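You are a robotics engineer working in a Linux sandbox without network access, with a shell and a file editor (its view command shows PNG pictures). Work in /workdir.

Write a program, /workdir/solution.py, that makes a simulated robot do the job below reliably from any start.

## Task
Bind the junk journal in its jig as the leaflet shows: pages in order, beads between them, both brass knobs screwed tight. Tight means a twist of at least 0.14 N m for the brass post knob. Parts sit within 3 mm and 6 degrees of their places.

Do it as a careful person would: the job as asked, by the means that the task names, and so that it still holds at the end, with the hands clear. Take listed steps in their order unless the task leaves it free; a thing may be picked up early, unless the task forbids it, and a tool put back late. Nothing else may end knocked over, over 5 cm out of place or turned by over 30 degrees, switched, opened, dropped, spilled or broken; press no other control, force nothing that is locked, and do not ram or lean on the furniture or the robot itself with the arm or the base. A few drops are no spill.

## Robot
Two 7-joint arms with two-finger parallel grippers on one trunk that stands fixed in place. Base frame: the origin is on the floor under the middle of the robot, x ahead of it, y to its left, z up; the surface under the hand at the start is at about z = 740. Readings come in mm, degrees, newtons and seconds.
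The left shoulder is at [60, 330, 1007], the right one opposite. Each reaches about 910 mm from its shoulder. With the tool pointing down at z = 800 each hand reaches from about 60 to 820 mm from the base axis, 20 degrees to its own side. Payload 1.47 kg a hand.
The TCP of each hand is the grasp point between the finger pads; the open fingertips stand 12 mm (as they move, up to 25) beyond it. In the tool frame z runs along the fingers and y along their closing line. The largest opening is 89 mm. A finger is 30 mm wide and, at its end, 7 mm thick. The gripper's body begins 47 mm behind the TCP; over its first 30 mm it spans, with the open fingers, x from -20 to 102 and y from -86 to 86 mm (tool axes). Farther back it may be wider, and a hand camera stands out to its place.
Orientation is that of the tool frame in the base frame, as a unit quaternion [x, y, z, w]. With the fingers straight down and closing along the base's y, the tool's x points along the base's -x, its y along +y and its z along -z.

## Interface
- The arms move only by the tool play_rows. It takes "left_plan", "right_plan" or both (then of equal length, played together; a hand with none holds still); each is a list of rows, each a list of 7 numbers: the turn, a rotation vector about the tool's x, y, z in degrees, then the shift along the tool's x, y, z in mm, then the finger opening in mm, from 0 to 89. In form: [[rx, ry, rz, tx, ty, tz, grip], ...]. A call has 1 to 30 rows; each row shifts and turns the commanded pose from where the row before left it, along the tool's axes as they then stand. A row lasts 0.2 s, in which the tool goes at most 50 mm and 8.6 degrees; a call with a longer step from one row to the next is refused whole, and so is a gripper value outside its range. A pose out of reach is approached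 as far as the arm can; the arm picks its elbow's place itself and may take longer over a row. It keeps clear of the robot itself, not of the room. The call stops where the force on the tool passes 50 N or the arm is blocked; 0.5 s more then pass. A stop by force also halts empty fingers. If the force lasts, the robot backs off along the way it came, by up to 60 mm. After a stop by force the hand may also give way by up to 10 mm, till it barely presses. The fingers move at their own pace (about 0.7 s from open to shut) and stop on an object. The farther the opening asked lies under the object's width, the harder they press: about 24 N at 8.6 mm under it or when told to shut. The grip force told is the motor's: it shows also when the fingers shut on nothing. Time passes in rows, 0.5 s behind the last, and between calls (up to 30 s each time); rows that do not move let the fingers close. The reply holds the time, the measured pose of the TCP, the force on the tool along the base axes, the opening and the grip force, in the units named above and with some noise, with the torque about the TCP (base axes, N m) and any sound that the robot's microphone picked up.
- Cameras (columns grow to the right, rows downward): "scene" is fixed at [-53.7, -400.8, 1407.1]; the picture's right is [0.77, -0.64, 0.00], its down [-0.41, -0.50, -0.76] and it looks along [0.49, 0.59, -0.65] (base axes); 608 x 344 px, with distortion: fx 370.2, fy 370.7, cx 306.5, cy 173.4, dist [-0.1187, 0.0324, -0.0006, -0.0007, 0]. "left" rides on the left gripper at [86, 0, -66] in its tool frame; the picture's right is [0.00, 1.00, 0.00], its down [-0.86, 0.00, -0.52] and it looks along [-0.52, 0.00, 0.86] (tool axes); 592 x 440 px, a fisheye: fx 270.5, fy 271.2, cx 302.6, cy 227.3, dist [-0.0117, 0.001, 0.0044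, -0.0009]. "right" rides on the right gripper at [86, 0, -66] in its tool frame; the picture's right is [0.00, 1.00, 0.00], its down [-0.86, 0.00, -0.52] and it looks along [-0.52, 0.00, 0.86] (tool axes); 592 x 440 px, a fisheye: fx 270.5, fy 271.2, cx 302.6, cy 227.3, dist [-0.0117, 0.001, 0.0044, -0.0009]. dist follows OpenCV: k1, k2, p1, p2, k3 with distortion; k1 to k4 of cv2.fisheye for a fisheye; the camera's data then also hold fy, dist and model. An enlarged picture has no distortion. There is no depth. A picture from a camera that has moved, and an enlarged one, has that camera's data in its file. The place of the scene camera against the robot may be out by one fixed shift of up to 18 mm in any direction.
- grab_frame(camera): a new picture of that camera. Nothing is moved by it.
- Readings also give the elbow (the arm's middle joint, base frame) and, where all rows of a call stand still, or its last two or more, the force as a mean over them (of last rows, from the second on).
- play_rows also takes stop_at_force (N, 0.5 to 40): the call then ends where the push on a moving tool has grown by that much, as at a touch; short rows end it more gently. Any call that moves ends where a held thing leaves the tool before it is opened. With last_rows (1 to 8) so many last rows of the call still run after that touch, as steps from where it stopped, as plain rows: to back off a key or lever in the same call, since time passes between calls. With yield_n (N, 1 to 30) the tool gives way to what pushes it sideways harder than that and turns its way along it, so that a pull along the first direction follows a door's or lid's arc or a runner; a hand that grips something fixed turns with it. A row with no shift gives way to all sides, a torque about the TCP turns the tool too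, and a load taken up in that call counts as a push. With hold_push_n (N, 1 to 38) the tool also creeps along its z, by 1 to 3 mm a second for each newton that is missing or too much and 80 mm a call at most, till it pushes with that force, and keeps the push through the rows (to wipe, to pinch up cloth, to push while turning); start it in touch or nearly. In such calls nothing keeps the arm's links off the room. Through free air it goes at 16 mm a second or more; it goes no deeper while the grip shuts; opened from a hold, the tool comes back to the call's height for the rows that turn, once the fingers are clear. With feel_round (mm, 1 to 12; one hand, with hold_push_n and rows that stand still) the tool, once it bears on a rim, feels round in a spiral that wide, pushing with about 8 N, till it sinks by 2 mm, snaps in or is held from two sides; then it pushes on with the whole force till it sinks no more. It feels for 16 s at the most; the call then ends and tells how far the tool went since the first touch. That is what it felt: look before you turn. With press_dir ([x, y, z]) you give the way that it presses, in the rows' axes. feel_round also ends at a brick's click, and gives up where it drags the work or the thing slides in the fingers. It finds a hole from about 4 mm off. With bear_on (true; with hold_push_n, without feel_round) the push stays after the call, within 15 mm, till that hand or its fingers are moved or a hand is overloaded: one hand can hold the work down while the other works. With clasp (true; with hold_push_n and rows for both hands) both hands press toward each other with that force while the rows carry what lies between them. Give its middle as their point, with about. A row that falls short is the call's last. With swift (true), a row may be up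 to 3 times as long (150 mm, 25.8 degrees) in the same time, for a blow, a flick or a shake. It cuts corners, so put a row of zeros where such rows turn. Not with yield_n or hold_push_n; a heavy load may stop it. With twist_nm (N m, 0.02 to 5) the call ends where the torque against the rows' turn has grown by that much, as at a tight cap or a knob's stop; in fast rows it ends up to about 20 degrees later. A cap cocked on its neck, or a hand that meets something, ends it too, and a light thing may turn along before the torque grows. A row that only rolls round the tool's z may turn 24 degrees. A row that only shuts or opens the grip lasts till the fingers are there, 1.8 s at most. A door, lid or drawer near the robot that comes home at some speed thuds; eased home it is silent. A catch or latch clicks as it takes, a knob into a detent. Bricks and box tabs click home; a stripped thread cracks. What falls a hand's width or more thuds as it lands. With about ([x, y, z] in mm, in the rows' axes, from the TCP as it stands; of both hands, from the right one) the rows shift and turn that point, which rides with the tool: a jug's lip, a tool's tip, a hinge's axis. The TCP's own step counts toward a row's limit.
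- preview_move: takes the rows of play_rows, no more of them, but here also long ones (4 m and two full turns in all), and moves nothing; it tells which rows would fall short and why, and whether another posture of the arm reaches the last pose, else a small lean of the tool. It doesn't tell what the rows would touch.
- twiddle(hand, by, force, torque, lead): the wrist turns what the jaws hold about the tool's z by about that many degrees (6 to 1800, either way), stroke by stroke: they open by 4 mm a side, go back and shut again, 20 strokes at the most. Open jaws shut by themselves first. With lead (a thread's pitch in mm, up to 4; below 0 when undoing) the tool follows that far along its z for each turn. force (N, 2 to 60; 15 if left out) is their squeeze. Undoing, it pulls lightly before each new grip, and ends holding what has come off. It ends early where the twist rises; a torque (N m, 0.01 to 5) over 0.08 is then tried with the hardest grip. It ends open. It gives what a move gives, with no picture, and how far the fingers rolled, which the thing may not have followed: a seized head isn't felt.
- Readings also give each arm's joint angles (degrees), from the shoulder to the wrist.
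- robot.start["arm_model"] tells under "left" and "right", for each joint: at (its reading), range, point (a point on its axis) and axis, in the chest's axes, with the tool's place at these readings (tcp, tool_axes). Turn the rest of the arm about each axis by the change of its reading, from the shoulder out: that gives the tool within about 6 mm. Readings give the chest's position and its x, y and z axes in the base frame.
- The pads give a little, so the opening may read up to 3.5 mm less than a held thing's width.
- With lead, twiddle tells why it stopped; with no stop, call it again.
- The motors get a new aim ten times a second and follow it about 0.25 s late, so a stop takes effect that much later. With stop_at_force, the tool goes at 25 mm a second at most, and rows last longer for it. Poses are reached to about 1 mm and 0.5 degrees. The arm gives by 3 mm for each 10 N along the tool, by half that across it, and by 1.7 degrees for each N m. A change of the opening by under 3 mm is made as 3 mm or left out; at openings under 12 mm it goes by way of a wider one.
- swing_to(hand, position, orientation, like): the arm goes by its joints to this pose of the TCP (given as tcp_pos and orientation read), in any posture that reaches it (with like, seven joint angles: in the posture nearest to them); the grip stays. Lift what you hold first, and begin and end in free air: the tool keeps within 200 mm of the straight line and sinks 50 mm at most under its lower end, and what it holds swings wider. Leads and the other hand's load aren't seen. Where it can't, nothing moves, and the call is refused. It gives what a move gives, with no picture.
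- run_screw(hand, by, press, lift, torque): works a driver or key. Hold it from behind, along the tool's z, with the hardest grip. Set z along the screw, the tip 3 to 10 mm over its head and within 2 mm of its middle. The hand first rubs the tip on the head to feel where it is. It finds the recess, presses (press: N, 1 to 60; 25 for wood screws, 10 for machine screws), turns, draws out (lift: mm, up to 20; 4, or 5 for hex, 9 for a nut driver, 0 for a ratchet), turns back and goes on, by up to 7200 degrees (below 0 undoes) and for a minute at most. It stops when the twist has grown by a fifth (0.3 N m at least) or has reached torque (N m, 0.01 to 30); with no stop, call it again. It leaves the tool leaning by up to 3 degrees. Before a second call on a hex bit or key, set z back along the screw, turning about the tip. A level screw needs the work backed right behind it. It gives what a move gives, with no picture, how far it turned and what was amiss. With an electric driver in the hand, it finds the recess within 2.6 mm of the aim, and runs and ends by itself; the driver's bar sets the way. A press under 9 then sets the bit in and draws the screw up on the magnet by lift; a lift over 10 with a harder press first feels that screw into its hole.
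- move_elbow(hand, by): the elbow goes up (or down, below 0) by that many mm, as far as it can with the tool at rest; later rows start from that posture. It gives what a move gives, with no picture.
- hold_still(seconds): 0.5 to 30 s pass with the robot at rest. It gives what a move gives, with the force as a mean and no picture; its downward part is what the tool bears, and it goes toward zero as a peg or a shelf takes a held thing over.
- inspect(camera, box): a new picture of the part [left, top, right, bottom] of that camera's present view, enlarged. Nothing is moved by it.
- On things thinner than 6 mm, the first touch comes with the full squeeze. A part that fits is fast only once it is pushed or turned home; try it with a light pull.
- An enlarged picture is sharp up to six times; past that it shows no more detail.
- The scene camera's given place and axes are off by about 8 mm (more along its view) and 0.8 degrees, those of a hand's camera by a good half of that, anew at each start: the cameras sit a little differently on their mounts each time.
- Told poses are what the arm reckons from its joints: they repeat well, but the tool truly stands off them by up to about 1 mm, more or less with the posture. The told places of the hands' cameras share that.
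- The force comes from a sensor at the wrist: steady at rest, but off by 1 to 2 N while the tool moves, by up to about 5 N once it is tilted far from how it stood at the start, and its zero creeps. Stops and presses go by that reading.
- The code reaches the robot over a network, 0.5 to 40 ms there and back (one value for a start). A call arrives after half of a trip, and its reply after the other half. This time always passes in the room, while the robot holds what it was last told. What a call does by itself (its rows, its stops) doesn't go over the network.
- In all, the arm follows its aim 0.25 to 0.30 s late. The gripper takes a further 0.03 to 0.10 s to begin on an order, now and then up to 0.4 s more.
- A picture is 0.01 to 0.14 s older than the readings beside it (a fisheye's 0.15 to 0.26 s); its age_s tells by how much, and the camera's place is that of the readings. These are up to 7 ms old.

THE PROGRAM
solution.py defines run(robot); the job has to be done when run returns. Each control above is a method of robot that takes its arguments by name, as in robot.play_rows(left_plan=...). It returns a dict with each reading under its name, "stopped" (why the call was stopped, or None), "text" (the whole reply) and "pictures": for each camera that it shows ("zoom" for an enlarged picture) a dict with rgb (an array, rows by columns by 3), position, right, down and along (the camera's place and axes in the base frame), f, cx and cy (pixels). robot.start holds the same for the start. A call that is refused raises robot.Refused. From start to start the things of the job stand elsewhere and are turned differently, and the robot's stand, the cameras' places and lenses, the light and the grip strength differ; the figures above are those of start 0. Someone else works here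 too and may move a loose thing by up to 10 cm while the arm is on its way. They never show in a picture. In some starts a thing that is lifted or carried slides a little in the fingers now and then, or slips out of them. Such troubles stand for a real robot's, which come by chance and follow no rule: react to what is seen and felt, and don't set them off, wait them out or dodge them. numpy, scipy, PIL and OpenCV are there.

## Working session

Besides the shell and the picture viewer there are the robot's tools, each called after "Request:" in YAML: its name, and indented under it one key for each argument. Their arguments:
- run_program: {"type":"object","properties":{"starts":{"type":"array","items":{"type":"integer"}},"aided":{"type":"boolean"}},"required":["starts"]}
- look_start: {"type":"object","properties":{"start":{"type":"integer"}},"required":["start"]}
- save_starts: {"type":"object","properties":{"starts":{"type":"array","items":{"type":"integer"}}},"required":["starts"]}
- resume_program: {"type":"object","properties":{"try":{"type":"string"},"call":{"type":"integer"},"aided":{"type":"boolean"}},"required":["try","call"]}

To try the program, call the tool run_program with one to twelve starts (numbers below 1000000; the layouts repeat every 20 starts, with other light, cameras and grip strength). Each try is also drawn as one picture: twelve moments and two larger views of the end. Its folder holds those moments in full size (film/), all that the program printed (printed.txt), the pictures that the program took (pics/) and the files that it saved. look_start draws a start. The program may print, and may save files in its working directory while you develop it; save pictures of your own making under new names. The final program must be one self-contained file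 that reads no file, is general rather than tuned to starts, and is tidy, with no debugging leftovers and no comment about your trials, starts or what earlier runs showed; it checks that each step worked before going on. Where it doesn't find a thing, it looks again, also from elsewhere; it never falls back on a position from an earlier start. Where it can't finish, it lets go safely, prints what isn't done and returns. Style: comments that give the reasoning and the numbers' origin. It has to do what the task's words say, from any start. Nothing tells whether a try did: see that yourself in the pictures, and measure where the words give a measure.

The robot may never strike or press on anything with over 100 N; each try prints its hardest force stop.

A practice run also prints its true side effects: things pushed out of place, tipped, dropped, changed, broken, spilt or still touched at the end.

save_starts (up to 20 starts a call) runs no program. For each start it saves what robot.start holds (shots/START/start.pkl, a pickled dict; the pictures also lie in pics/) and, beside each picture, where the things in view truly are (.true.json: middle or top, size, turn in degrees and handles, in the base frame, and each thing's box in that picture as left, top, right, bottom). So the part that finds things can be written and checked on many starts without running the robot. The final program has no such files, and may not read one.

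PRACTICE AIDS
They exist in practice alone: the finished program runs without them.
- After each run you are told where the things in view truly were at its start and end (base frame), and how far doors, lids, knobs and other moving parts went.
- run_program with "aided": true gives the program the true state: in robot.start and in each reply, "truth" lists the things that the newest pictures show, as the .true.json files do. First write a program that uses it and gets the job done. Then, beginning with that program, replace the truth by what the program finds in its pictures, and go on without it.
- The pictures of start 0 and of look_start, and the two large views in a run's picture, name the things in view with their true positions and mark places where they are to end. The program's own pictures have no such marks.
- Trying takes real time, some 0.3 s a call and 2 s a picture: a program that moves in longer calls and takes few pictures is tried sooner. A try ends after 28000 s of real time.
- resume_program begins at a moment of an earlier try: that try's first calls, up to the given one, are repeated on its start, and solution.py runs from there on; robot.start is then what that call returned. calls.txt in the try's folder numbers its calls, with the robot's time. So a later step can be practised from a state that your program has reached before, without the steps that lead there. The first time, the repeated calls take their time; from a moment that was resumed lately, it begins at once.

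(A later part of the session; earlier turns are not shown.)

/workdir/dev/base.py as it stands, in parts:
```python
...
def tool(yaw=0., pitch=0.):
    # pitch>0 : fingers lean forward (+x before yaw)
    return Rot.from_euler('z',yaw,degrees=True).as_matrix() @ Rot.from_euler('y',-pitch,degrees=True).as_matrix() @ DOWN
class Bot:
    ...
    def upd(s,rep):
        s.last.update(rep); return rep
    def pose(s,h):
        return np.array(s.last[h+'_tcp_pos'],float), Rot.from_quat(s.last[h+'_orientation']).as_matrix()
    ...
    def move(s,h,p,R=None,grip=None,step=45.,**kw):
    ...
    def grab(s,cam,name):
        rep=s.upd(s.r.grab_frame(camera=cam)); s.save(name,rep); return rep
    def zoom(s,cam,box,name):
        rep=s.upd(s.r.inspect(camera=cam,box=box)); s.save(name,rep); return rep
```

View /workdir/runs/003_start0/film.png

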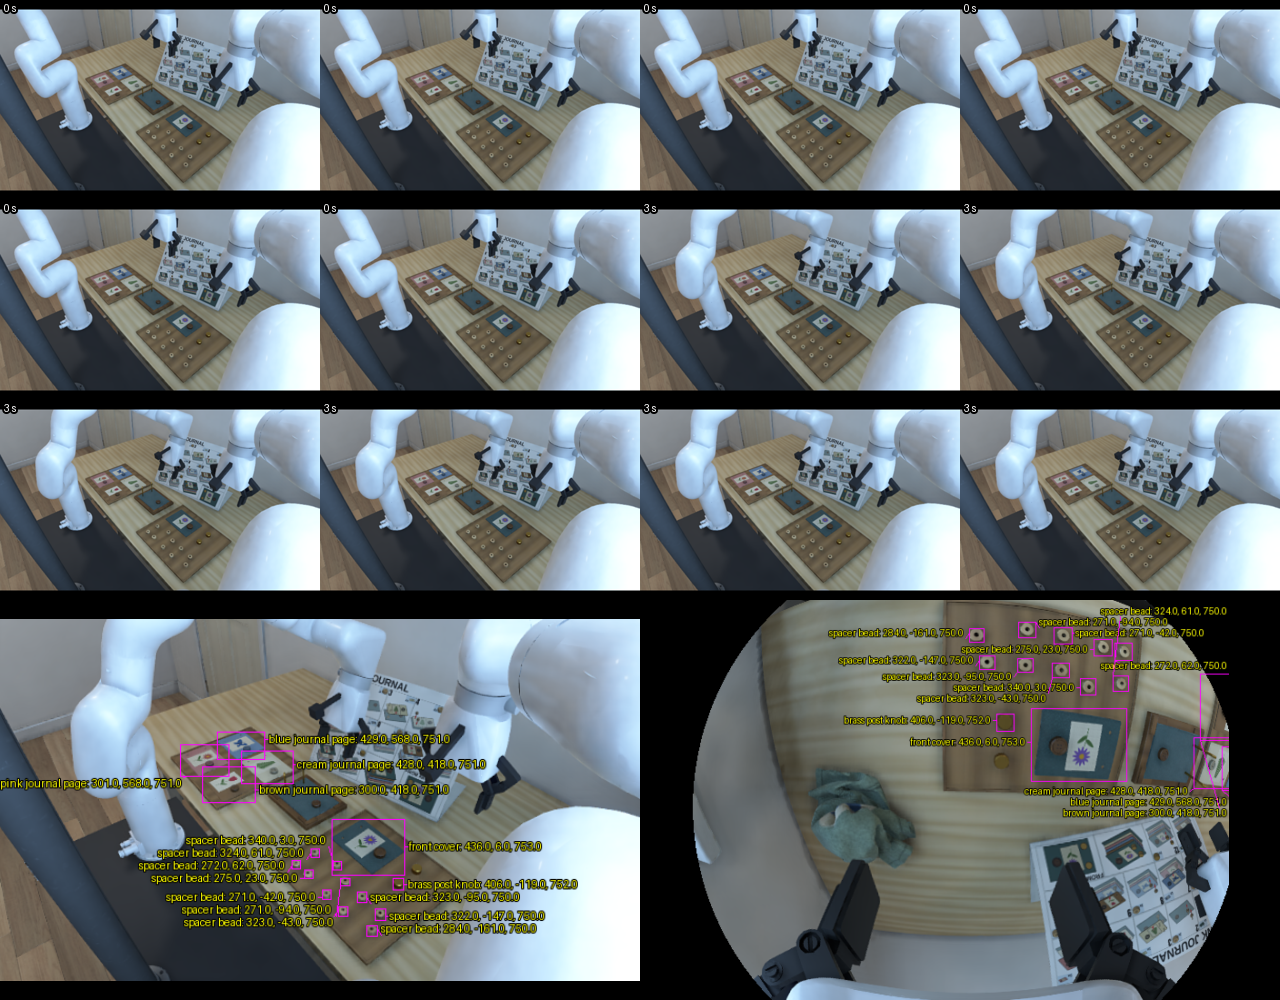

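View /workdir/runs/003_start0/pics/002_left.png

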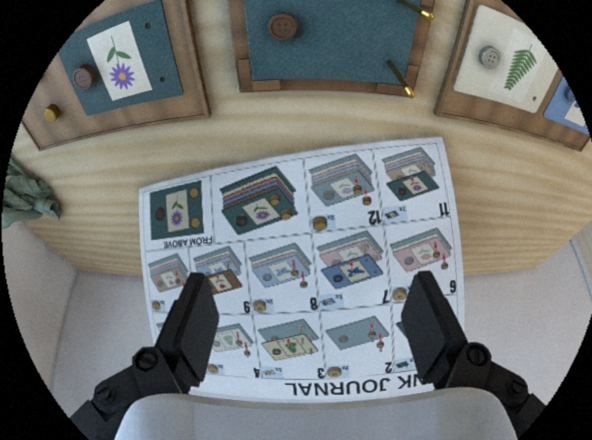

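View /workdir/runs/003_start0/pics/004_zoom.png

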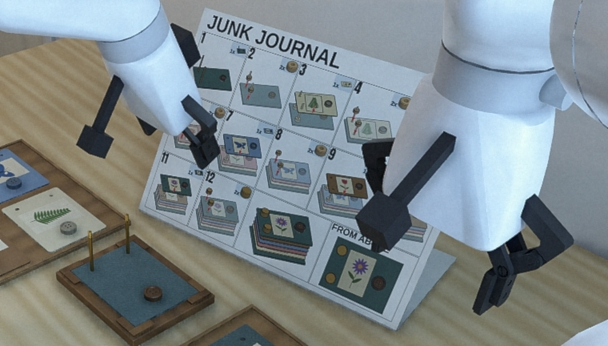

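View /workdir/runs/003_start0/pics/007_zoom.png

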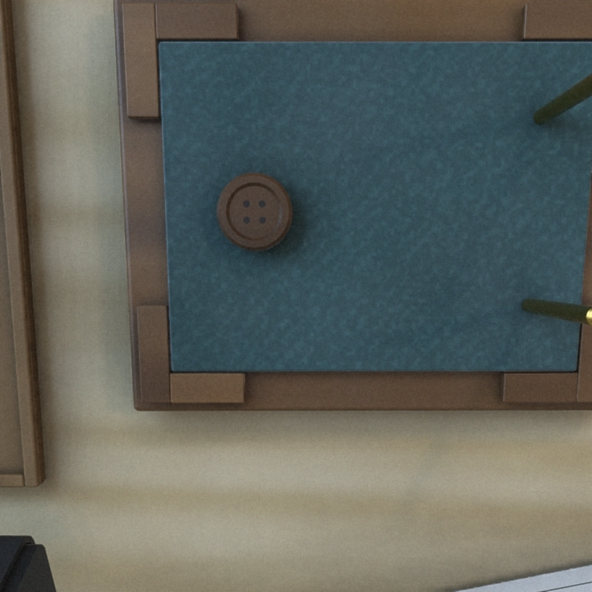

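```bash
cd /workdir; cat dev/base.py > solution.py; cat >> solution.py <<'E'
def run(robot):
    b=Bot(robot)
    rep=b.move('left',[450,240,1000],tool(-15,40))
    b.grab('left','a0')
    i=0
    for y in (60,140):
        for x in (170,250,330):
            b.zoom('left',[x,y,x+110,y+110],f'l{i}'); i+=1
    b.move('left',[420,240,960],tool(-15,70))
    b.grab('left','a1')
    for y in (60,150):
        for x in (170,250,330):
            b.zoom('left',[x,y,x+110,y+110],f'l{i}'); i+=1
E
```

```text
(no output)
```

Request:
run_program:
  starts: [0]
  aided: true

```text
start 0: the program ran to its end; ended at 4 s after 16 calls; force stops 0; side effects: none; picture: runs/004_start0/film.png
truly, at the start (base frame, mm): spacer bead middle [272.0, 62.0, 750.0], turned -90.0 degrees; spacer bead middle [275.0, 23.0, 750.0], turned 11.0 degrees; cream journal page middle [428.0, 418.0, 751.0], turned -90.0 degrees; spacer bead middle [271.0, -42.0, 750.0], turned -90.0 degrees; spacer bead middle [271.0, -94.0, 750.0], turned -90.0 degrees; pink journal page middle [301.0, 568.0, 751.0], turned -90.0 degrees; spacer bead middle [284.0, -161.0, 750.0], turned 76.0 degrees; spacer bead middle [324.0, 61.0, 750.0], turned -90.0 degrees; blue journal page middle [429.0, 568.0, 751.0], turned -90.0 degrees; spacer bead middle [340.0, 3.0, 750.0], turned 151.0 degrees; spacer bead middle [323.0, -43.0, 750.0], turned -90.0 degrees; brown journal page middle [300.0, 418.0, 751.0], turned -90.0 degrees; spacer bead middle [323.0, -95.0, 750.0], turned -90.0 degrees; spacer bead middle [322.0, -147.0, 750.0], turned -90.0 degrees; front cover middle [436.0, 6.0, 753.0], turned -90.0 degrees; brass post knob middle [406.0, -119.0, 752.0], turned 90.0 degrees
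truly, at the end (base frame, mm): spacer bead middle [272.0, 62.0, 750.0], turned -90.0 degrees; spacer bead middle [275.0, 23.0, 750.0], turned 11.0 degrees; cream journal page middle [428.0, 418.0, 751.0], turned -90.0 degrees; spacer bead middle [271.0, -42.0, 750.0], turned -90.0 degrees; spacer bead middle [271.0, -94.0, 750.0], turned -90.0 degrees; pink journal page middle [301.0, 568.0, 751.0], turned -90.0 degrees; spacer bead middle [284.0, -161.0, 750.0], turned 76.0 degrees; spacer bead middle [324.0, 61.0, 750.0], turned -90.0 degrees; blue journal page middle [429.0, 568.0, 751.0], turned -90.0 degrees; spacer bead middle [340.0, 3.0, 750.0], turned 151.0 degrees; spacer bead middle [323.0, -43.0, 750.0], turned -90.0 degrees; brown journal page middle [300.0, 418.0, 751.0], turned -90.0 degrees; spacer bead middle [323.0, -95.0, 750.0], turned -90.0 degrees; spacer bead middle [322.0, -147.0, 750.0], turned -90.0 degrees; front cover middle [436.0, 6.0, 753.0], turned -90.0 degrees; brass post knob middle [406.0, -119.0, 752.0], turned 90.0 degrees
move left [ 450  240 1000] err [-0.2 -0.6  0. ] [ 0.09 -0.24 -0.12] None F [0.0, 0.5, 0.5] w 88.8 t 1.8
move left [420 240 960] err [0.3 0.6 0. ] [-0.3 -0.   0.2] None F [0.8, 0.6, -0.1] w 88.8 t 3.6
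```

```bash
cd /workdir; cat > dev/cam.py <<'E'
import numpy as np, cv2, pickle
def project(pic,P):
    P=np.asarray(P,float); sh=P.shape[:-1]
    d=P.reshape(-1,3)-pic['position']
    x,y,z=d@pic['right'],d@pic['down'],d@pic['along']
    m=pic.get('model')
    fy=pic.get('fy',pic['f'])
    if m=='fisheye':
        r=np.hypot(x,y)+1e-9; th=np.arctan2(r,z); k=pic['dist']
        t=th*(1+k[0]*th**2+k[1]*th**4+k[2]*th**6+k[3]*th**8)
        u,v=x/r*t,y/r*t
    else:
        u,v=x/z,y/z
        if m=='radial':
            k1,k2,p1,p2,k3=pic['dist']; r2=u*u+v*v; g=1+k1*r2+k2*r2**2+k3*r2**3
            u,v=u*g+2*p1*u*v+p2*(r2+2*u*u), v*g+p1*(r2+2*v*v)+2*p2*u*v
    return np.stack([pic['cx']+pic['f']*u,pic['cy']+fy*v],-1).reshape(*sh,2)
def ray(pic,uv):
    uv=np.asarray(uv,float); fy=pic.get('fy',pic['f'])
    u=(uv[...,0]-pic['cx'])/pic['f']; v=(uv[...,1]-pic['cy'])/fy; w=np.ones_like(u)
    if pic.get('model')=='fisheye':
        t=np.hypot(u,v)+1e-12; th=t.copy(); k=pic['dist']
        for _ in range(8): th=t/(1+k[0]*th**2+k[1]*th**4+k[2]*th**6+k[3]*th**8)
        u,v,w=u/t*np.sin(th),v/t*np.sin(th),np.cos(th)
    d=u[...,None]*pic['right']+v[...,None]*pic['down']+w[...,None]*pic['along']
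    return d/np.linalg.norm(d,axis=-1,keepdims=True)
def onplane(pic,uv,z):
    d=ray(pic,uv); return pic['position']+d*((z-pic['position'][2])/d[...,2])[...,None]
def ortho(pic,c,half,z,res):
    # rows: -x ; cols: -y  (as the robot sees it)
    xs=c[0]+half[0]-np.arange(int(2*half[0]/res))*res; ys=c[1]+half[1]-np.arange(int(2*half[1]/res))*res
    X,Y=np.meshgrid(xs,ys,indexing='ij')
    uv=project(pic,np.stack([X,Y,np.full_like(X,z)],-1)).astype(np.float32)
    return cv2.remap(pic['rgb'],uv[...,0],uv[...,1],cv2.INTER_CUBIC)
def load(path):
    r=pickle.load(open(path,'rb')); return list(r['pictures'].values())[0]
def wr(name,im): cv2.imwrite('/workdir/view/'+name+'.png',np.ascontiguousarray(im[...,::-1]) if im.ndim==3 else im)
E
cat > dev/t.py <<'E'
from cam import *
R='/workdir/runs/004_start0/'
wr('a',np.hstack([load(R+'a0.pkl')['rgb'][::-1,::-1],load(R+'a1.pkl')['rgb'][::-1,::-1]]))
ims=[load(R+f'l{i}.pkl')['rgb'] for i in range(12)]
print([i.shape for i in ims])
wr('b',np.vstack([np.hstack(ims[0:3]),np.hstack(ims[3:6])])[::-1,::-1])
wr('c',np.vstack([np.hstack(ims[6:9]),np.hstack(ims[9:12])])[::-1,::-1])
E
cd dev; python3 t.py
```

```text
[(592, 592, 3), (592, 592, 3), (592, 592, 3), (592, 592, 3), (592, 592, 3), (592, 592, 3), (592, 592, 3), (592, 592, 3), (592, 592, 3), (592, 592, 3), (592, 592, 3), (592, 592, 3)]
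```

View /workdir/view/b.png

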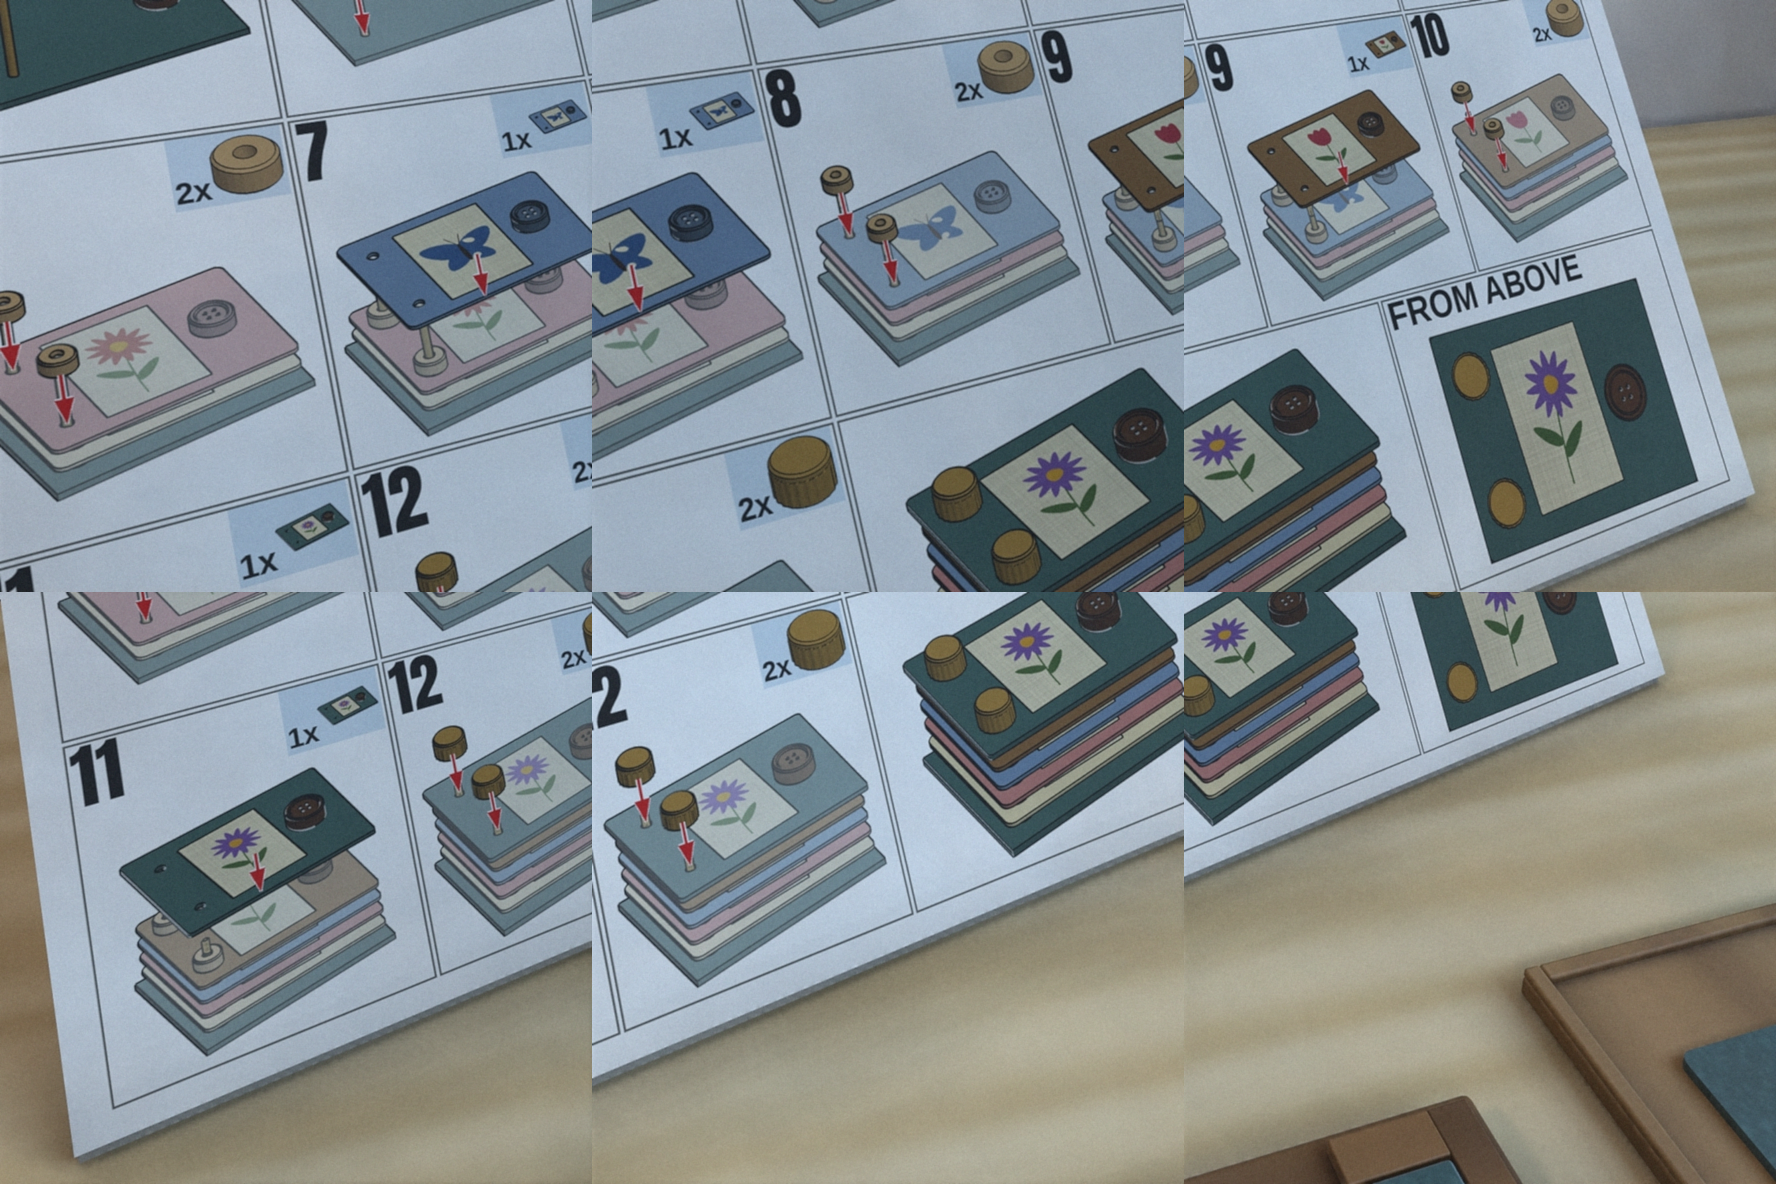

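View /workdir/view/c.png

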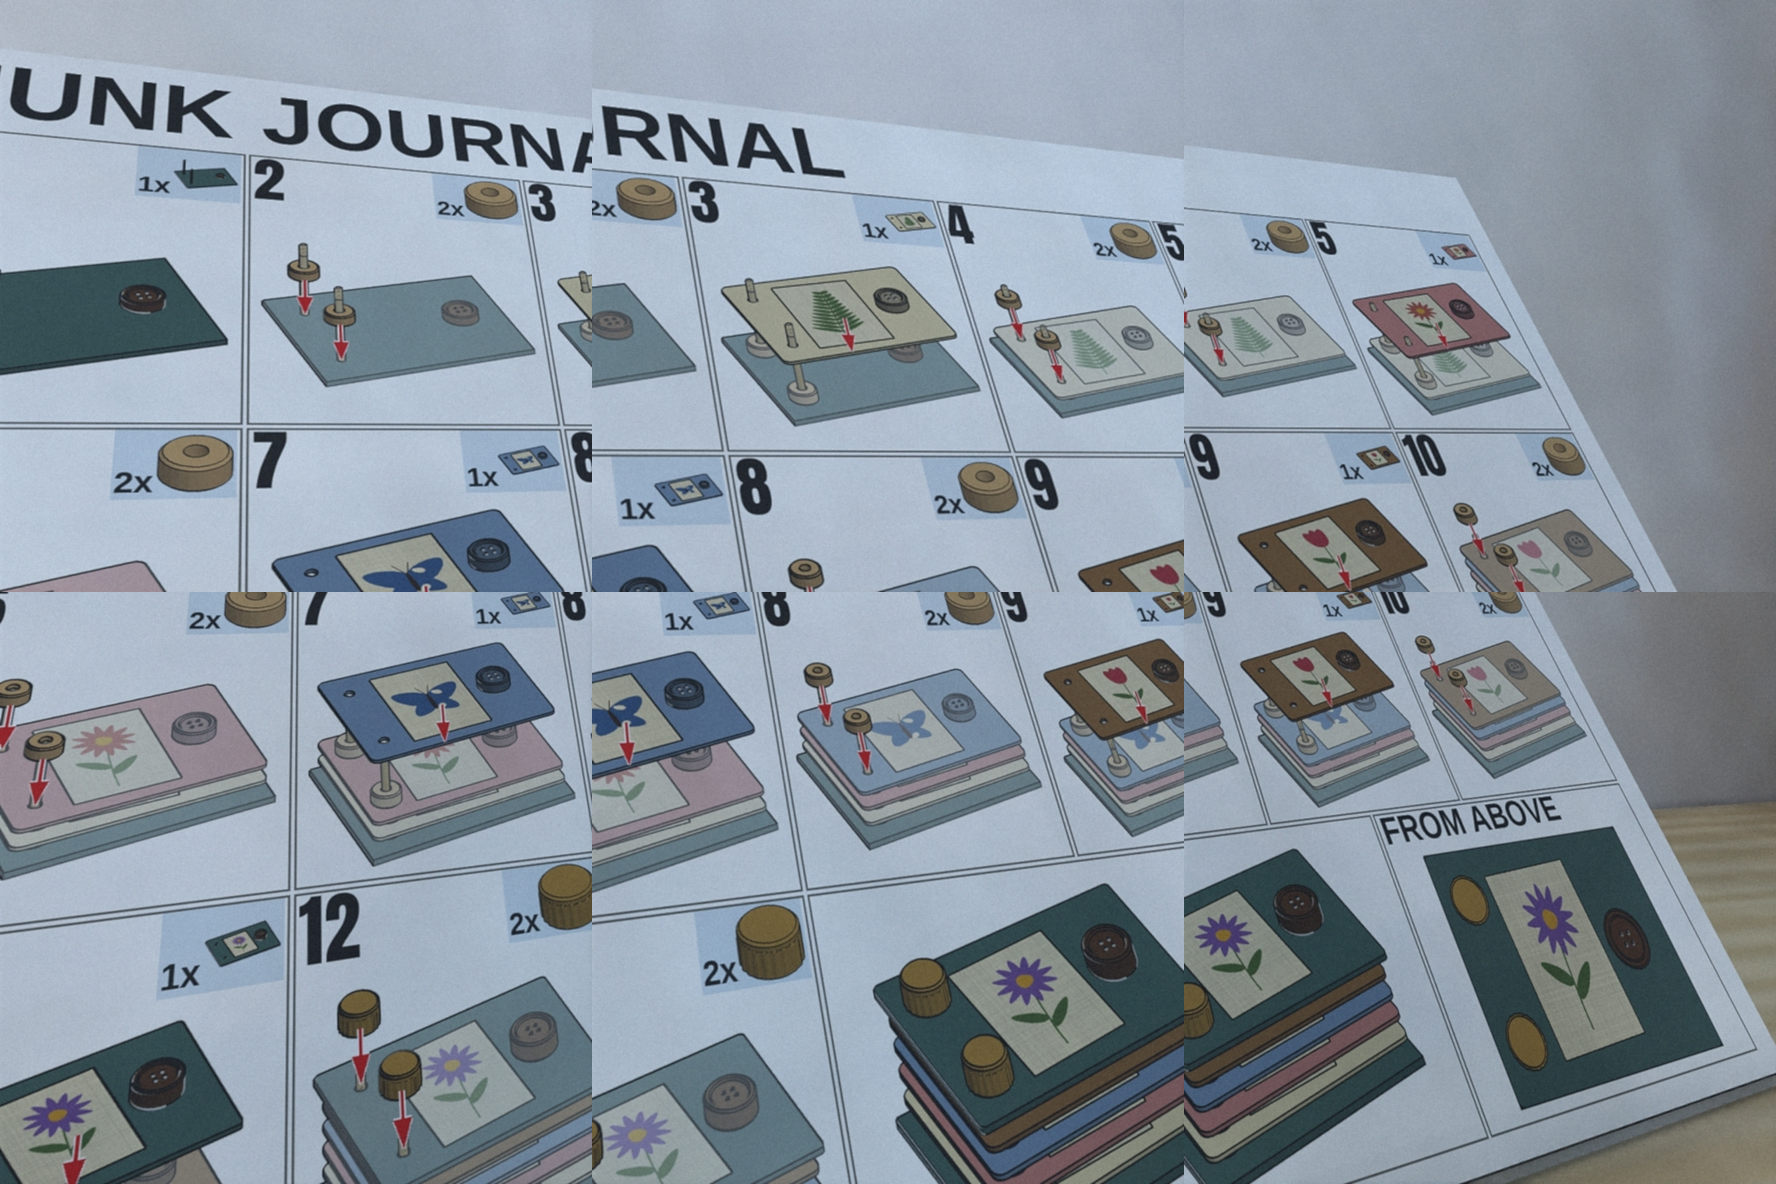

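```bash
cd /workdir; cat dev/base.py > solution.py; sed -n '2,200p' dev/cam.py | sed '/^def load/,$d' >> solution.py; cat >> solution.py <<'E'
def run(robot):
    b=Bot(robot)
    def look(P,half,name,h='left'):
        p,R=b.pose(h)
        pic=dict(robot.start['pictures'][h]); pic['position']=p+R@[86,0,-66]
        pic['right']=R@[0,1,0]; pic['down']=R@[-.857,0,-.515]; pic['along']=R@[-.515,0,.857]
        u,v=project(pic,P)
        b.zoom(h,[int(u-half),int(v-half),int(u+half),int(v+half)],name)
    b.move('left',[450,240,860],tool(0,0))
    b.grab('left','j0')
    look([410,250,790],90,'j1')
    look([410,200,760],140,'j2')
    b.move('left',[385,262,850],tool(0,0))
    b.grab('left','j3')
    look([400,250,800],100,'j4')
    b.move('left',[500,440,850],tool(0,0))
    b.grab('left','p0')
    look([428,418,750],140,'p1')
    look([428,470,750],80,'p2')
    look([428,375,750],50,'p3')
    b.move('left',[500,440,900],tool(0,0))
    b.move('left',[500,10,900],tool(0,0))
    b.move('left',[500,10,850],tool(0,0))
    look([436,6,750],140,'c1')
    b.move('left',[380,60,830],tool(0,0))
    look([324,61,750],40,'b1')
    b.move('left',[324,61,800],tool(0,0))
    look([324,61,750],40,'b2')
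    b.move('left',[324,61,850],tool(0,0))
    b.move('right',[430,-400,1030],tool(0,0))
    b.move('left',[406,-119,850],tool(0,0))
    b.move('left',[406,-119,800],tool(0,0))
    look([406,-119,750],40,'k1')
    b.move('left',[300,200,850],tool(0,0))
    for w in (89,60,45,35,28,24,19,14,0):
        b.move('left',[300,200,772],tool(0,0),grip=w)
        b.upd(robot.play_rows(left_plan=[[0,0,0,0,0,0,w]]))
        if w in(89,35,19,0): b.grab('left',f'f{w}')
        rep=b.upd(robot.play_rows(left_plan=[[0,0,0,0,0,1,w]]*28,stop_at_force=2))
        print(w,rep['stopped'],rep['left_tcp_pos'],rep['left_force'],rep['left_grip_width'],rep['t'])
        if w==35: print(rep['text'])
        rep=b.upd(robot.hold_still(seconds=0.5))
        print('   ',rep['left_tcp_pos'],rep['left_force'])
        b.move('left',[300,200,772],tool(0,0))
E
```

```text
(no output)
```

Request:
run_program:
  starts: [0]
  aided: true

```text
start 0: the program crashed; ended at 5 s after 10 calls; force stops 0; side effects: none; picture: runs/005_start0/film.png
truly, at the start (base frame, mm): spacer bead middle [272.0, 62.0, 750.0], turned -90.0 degrees; spacer bead middle [275.0, 23.0, 750.0], turned 11.0 degrees; cream journal page middle [428.0, 418.0, 751.0], turned -90.0 degrees; spacer bead middle [271.0, -42.0, 750.0], turned -90.0 degrees; spacer bead middle [271.0, -94.0, 750.0], turned -90.0 degrees; pink journal page middle [301.0, 568.0, 751.0], turned -90.0 degrees; spacer bead middle [284.0, -161.0, 750.0], turned 76.0 degrees; spacer bead middle [324.0, 61.0, 750.0], turned -90.0 degrees; blue journal page middle [429.0, 568.0, 751.0], turned -90.0 degrees; spacer bead middle [340.0, 3.0, 750.0], turned 151.0 degrees; spacer bead middle [323.0, -43.0, 750.0], turned -90.0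 degrees; brown journal page middle [300.0, 418.0, 751.0], turned -90.0 degrees; spacer bead middle [323.0, -95.0, 750.0], turned -90.0 degrees; spacer bead middle [322.0, -147.0, 750.0], turned -90.0 degrees; front cover middle [436.0, 6.0, 753.0], turned -90.0 degrees; brass post knob middle [406.0, -119.0, 752.0], turned 90.0 degrees
truly, at the end (base frame, mm): spacer bead middle [272.0, 62.0, 750.0], turned -90.0 degrees; spacer bead middle [275.0, 23.0, 750.0], turned 11.0 degrees; cream journal page middle [428.0, 418.0, 751.0], turned -90.0 degrees; spacer bead middle [271.0, -42.0, 750.0], turned -90.0 degrees; spacer bead middle [271.0, -94.0, 750.0], turned -90.0 degrees; pink journal page middle [301.0, 568.0, 751.0], turned -90.0 degrees; spacer bead middle [284.0, -161.0, 750.0], turned 76.0 degrees; spacer bead middle [324.0, 61.0, 750.0], turned -90.0 degrees; blue journal page middle [429.0, 568.0, 751.0], turned -90.0 degrees; spacer bead middle [340.0, 3.0, 750.0], turned 151.0 degrees; spacer bead middle [323.0, -43.0, 750.0], turned -90.0 degrees; brown journal page middle [300.0, 418.0, 751.0], turned -90.0 degrees; spacer bead middle [323.0, -95.0, 750.0], turned -90.0 degrees; spacer bead middle [322.0, -147.0, 750.0], turned -90.0 degrees; front cover middle [436.0, 6.0, 753.0], turned -90.0 degrees; brass post knob middle [406.0, -119.0, 752.0], turned 90.0 degrees
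move left [450 240 860] err [-0.2  0.4  0.1] [0.   0.11 0.11] None F [0.1, 0.3, 0.2] w 88.8 t 1.7
move left [385 262 850] err [ 0.  -1.1 -0.1] [-0.11 -0.34  0.  ] None F [0.3, 0.1, 0.1] w 88.8 t 2.8
move left [500 440 850] err [0.9 0.4 0. ] [ 0.    0.46 -0.46] None F [0.4, 0.2, 0.5] w 88.8 t 4.5
Traceback (most recent call last):
  File "solution.py", line 87, in run
    look([428,418,750],140,'p1')
    ~~~~^^^^^^^^^^^^^^^^^^^^^^^^
  File "solution.py", line 77, in look
    b.zoom(h,[int(u-half),int(v-half),int(u+half),int(v+half)],name)
    ~~~~~~^^^^^^^^^^^^^^^^^^^^^^^^^^^^^^^^^^^^^^^^^^^^^^^^^^^^^^^^^^
  File "solution.py", line 36, in zoom
    rep=s.upd(s.r.inspect(camera=cam,box=box)); s.save(name,rep); return rep
              ~~~~~~~~~~~^^^^^^^^^^^^^^^^^^^^
Refused: -35 is not a number from 0 to 440
```

```bash
cd /workdir; sed -i 's/        b.zoom(h,\[int(u-half)/        u=np.clip(u,half,592-half); v=np.clip(v,half,440-half)\n&/' solution.py; sed -i "s/\[500,440,850\]/[460,440,850]/; s/\[500,10,850\]/[470,10,850]/" solution.py; sed -i 's/^    print(.move/    if rep["stopped"]: print(\x27move/; s/^        print(.move/        if rep["stopped"]: print(\x27move/' solution.py
```

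```text
(no output)
```

Request:
run_program:
  starts: [0]
  aided: true

```text
start 0: the program ran to its end; ended at 81 s after 75 calls; force stops 0; side effects: none; picture: runs/006_start0/film.png
truly, at the start (base frame, mm): spacer bead middle [272.0, 62.0, 750.0], turned -90.0 degrees; spacer bead middle [275.0, 23.0, 750.0], turned 11.0 degrees; cream journal page middle [428.0, 418.0, 751.0], turned -90.0 degrees; spacer bead middle [271.0, -42.0, 750.0], turned -90.0 degrees; spacer bead middle [271.0, -94.0, 750.0], turned -90.0 degrees; pink journal page middle [301.0, 568.0, 751.0], turned -90.0 degrees; spacer bead middle [284.0, -161.0, 750.0], turned 76.0 degrees; spacer bead middle [324.0, 61.0, 750.0], turned -90.0 degrees; blue journal page middle [429.0, 568.0, 751.0], turned -90.0 degrees; spacer bead middle [340.0, 3.0, 750.0], turned 151.0 degrees; spacer bead middle [323.0, -43.0, 750.0], turned -90.0 degrees; brown journal page middle [300.0, 418.0, 751.0], turned -90.0 degrees; spacer bead middle [323.0, -95.0, 750.0], turned -90.0 degrees; spacer bead middle [322.0, -147.0, 750.0], turned -90.0 degrees; front cover middle [436.0, 6.0, 753.0], turned -90.0 degrees; brass post knob middle [406.0, -119.0, 752.0], turned 90.0 degrees
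truly, at the end (base frame, mm): spacer bead middle [272.0, 62.0, 750.0], turned -90.0 degrees; spacer bead middle [275.0, 23.0, 750.0], turned 11.0 degrees; cream journal page middle [428.0, 418.0, 751.0], turned -90.0 degrees; spacer bead middle [271.0, -42.0, 750.0], turned -90.0 degrees; spacer bead middle [271.0, -94.0, 750.0], turned -90.0 degrees; pink journal page middle [301.0, 568.0, 751.0], turned -90.0 degrees; spacer bead middle [284.0, -161.0, 750.0], turned 76.0 degrees; spacer bead middle [324.0, 61.0, 750.0], turned -90.0 degrees; blue journal page middle [429.0, 568.0, 751.0], turned -90.0 degrees; spacer bead middle [340.0, 3.0, 750.0], turned 151.0 degrees; spacer bead middle [323.0, -43.0, 750.0], turned -90.0 degrees; brown journal page middle [300.0, 418.0, 751.0], turned -90.0 degrees; spacer bead middle [323.0, -95.0, 750.0], turned -90.0 degrees; spacer bead middle [322.0, -147.0, 750.0], turned -90.0 degrees; front cover middle [436.0, 6.0, 753.0], turned -90.0 degrees; brass post knob middle [406.0, -119.0, 752.0], turned 90.0 degrees
300.2, 199.5, 764.0] [0.4, -0.2, 0.8]
35 stopped in row 9 (left hand): the force on the tool changed by as much as was asked; the commanded pose now lies on the row's line, as far along as the tool got [300.4, 199.1, 764.7] [0.5, 0.2, 1.1] 34.8 48.9
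t: 48.9
left_tcp_pos: [300.4, 199.1, 764.7]
left_orientation: [0.0, 1.0, 0.001, 0.003]
left_force: [0.5, 0.2, 1.1]
left_wrist_torque: [-0.01, 0.05, 0.0]
left_grip_width: 34.8
left_grasp_force: 0.1
left_joint angles: [101.8, -79.6, -88.6, 161.2, -85.6, 80.7, -97.1]
left_elbow: [170.0, 600.9, 1061.0]
right_tcp_pos: [430.4, -399.2, 1030.1]
right_orientation: [0.001, 1.0, -0.001, 0.0]
right_force: [-0.3, -0.4, 0.4]
right_wrist_torque: [0.06, -0.04, 0.0]
right_grip_width: 88.8
right_grasp_force: 0.1
right_joint angles: [64.4, -43.6, -55.2, 123.9, -34.7, 85.6, -158.6]
right_elbow: [20.9, -511.2, 1240.0]
left joints allow a turn about the tool's z of: [70.0, -270.0]
chest position: [0.1, -0.1, 1007.1]
chest axes: [[1.0, 0.0, 0.0], [0.0, 1.0, 0.0], [0.0, 0.0, 1.0]]
stopped in row 9 (left hand): the force on the tool changed by as much as was asked; the commanded pose now lies on the row's line, as far along as the tool got
    [300.3, 199.1, 764.7] [0.5, 0.3, 1.1]
28 stopped in row 9 (left hand): the force on the tool changed by as much as was asked; the commanded pose now lies on the row's line, as far along as the tool got [300.0, 199.5, 765.2] [-0.3, -0.2, 1.0] 28.0 54.6
    [300.2, 199.4, 765.2] [-0.1, -0.4, 0.3]
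24 stopped in row 8 (left hand): the force on the tool changed by as much as was asked; the commanded pose now lies on the row's line, as far along as the tool got [300.8, 200.5, 765.4] [-0.2, 0.1, 0.5] 24.0 60.6
    [300.8, 200.4, 765.4] [0.0, 0.0, 0.2]
19 stopped in row 9 (left hand): the force on the tool changed by as much as was asked; the commanded pose now lies on the row's line, as far along as the tool got [299.3, 199.3, 765.5] [0.0, 0.0, 0.6] 18.8 66.7
    [299.3, 199.3, 765.5] [0.3, 0.1, 0.6]
14 stopped in row 9 (left hand): the force on the tool changed by as much as was asked; the commanded pose now lies on the row's line, as far along as the tool got [300.3, 199.7, 765.4] [-0.1, -0.4, 0.8] 14.0 72.9
    [300.3, 199.7, 765.4] [0.1, -0.1, 0.5]
0 stopped in row 10 (left hand): the force on the tool changed by as much as was asked; the commanded pose now lies on the row's line, as far along as the tool got [300.4, 199.2, 764.3] [-0.3, 0.0, 0.9] 0.0 79.2
    [300.5, 199.1, 764.3] [0.0, -0.2, 0.3]
```

```bash
cd /workdir; head -12 runs/006_start0/printed.txt | cut -c 150-; cat > dev/t.py <<'E'
from cam import *
R='/workdir/runs/006_start0/'
L=lambda n: cv2.resize(load(R+n+'.pkl')['rgb'],(592,592))
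wr('a',np.vstack([np.hstack([L('j1'),L('j2'),L('j4')]),np.hstack([L('p1'),L('p2'),L('p3')])]))
wr('b',np.vstack([np.hstack([L('c1'),L('b1'),L('b2')]),np.hstack([L('k1'),L('f35'),L('f19')])]))
E
cd dev; python3 t.py
```

```text
as the tool got [300.3, 200.3, 752.3] [-0.1, 0.1, 0.4] 88.8 29.8

as the tool got [300.3, 199.8, 761.3] [0.0, 0.1, 0.7] 60.0 37.4

as the tool got [300.3, 199.5, 764.0] [0.6, -0.3, 0.8] 44.8 43.3

s the tool got [300.4, 199.1, 764.7] [0.5, 0.2, 1.1] 34.8 48.9
```

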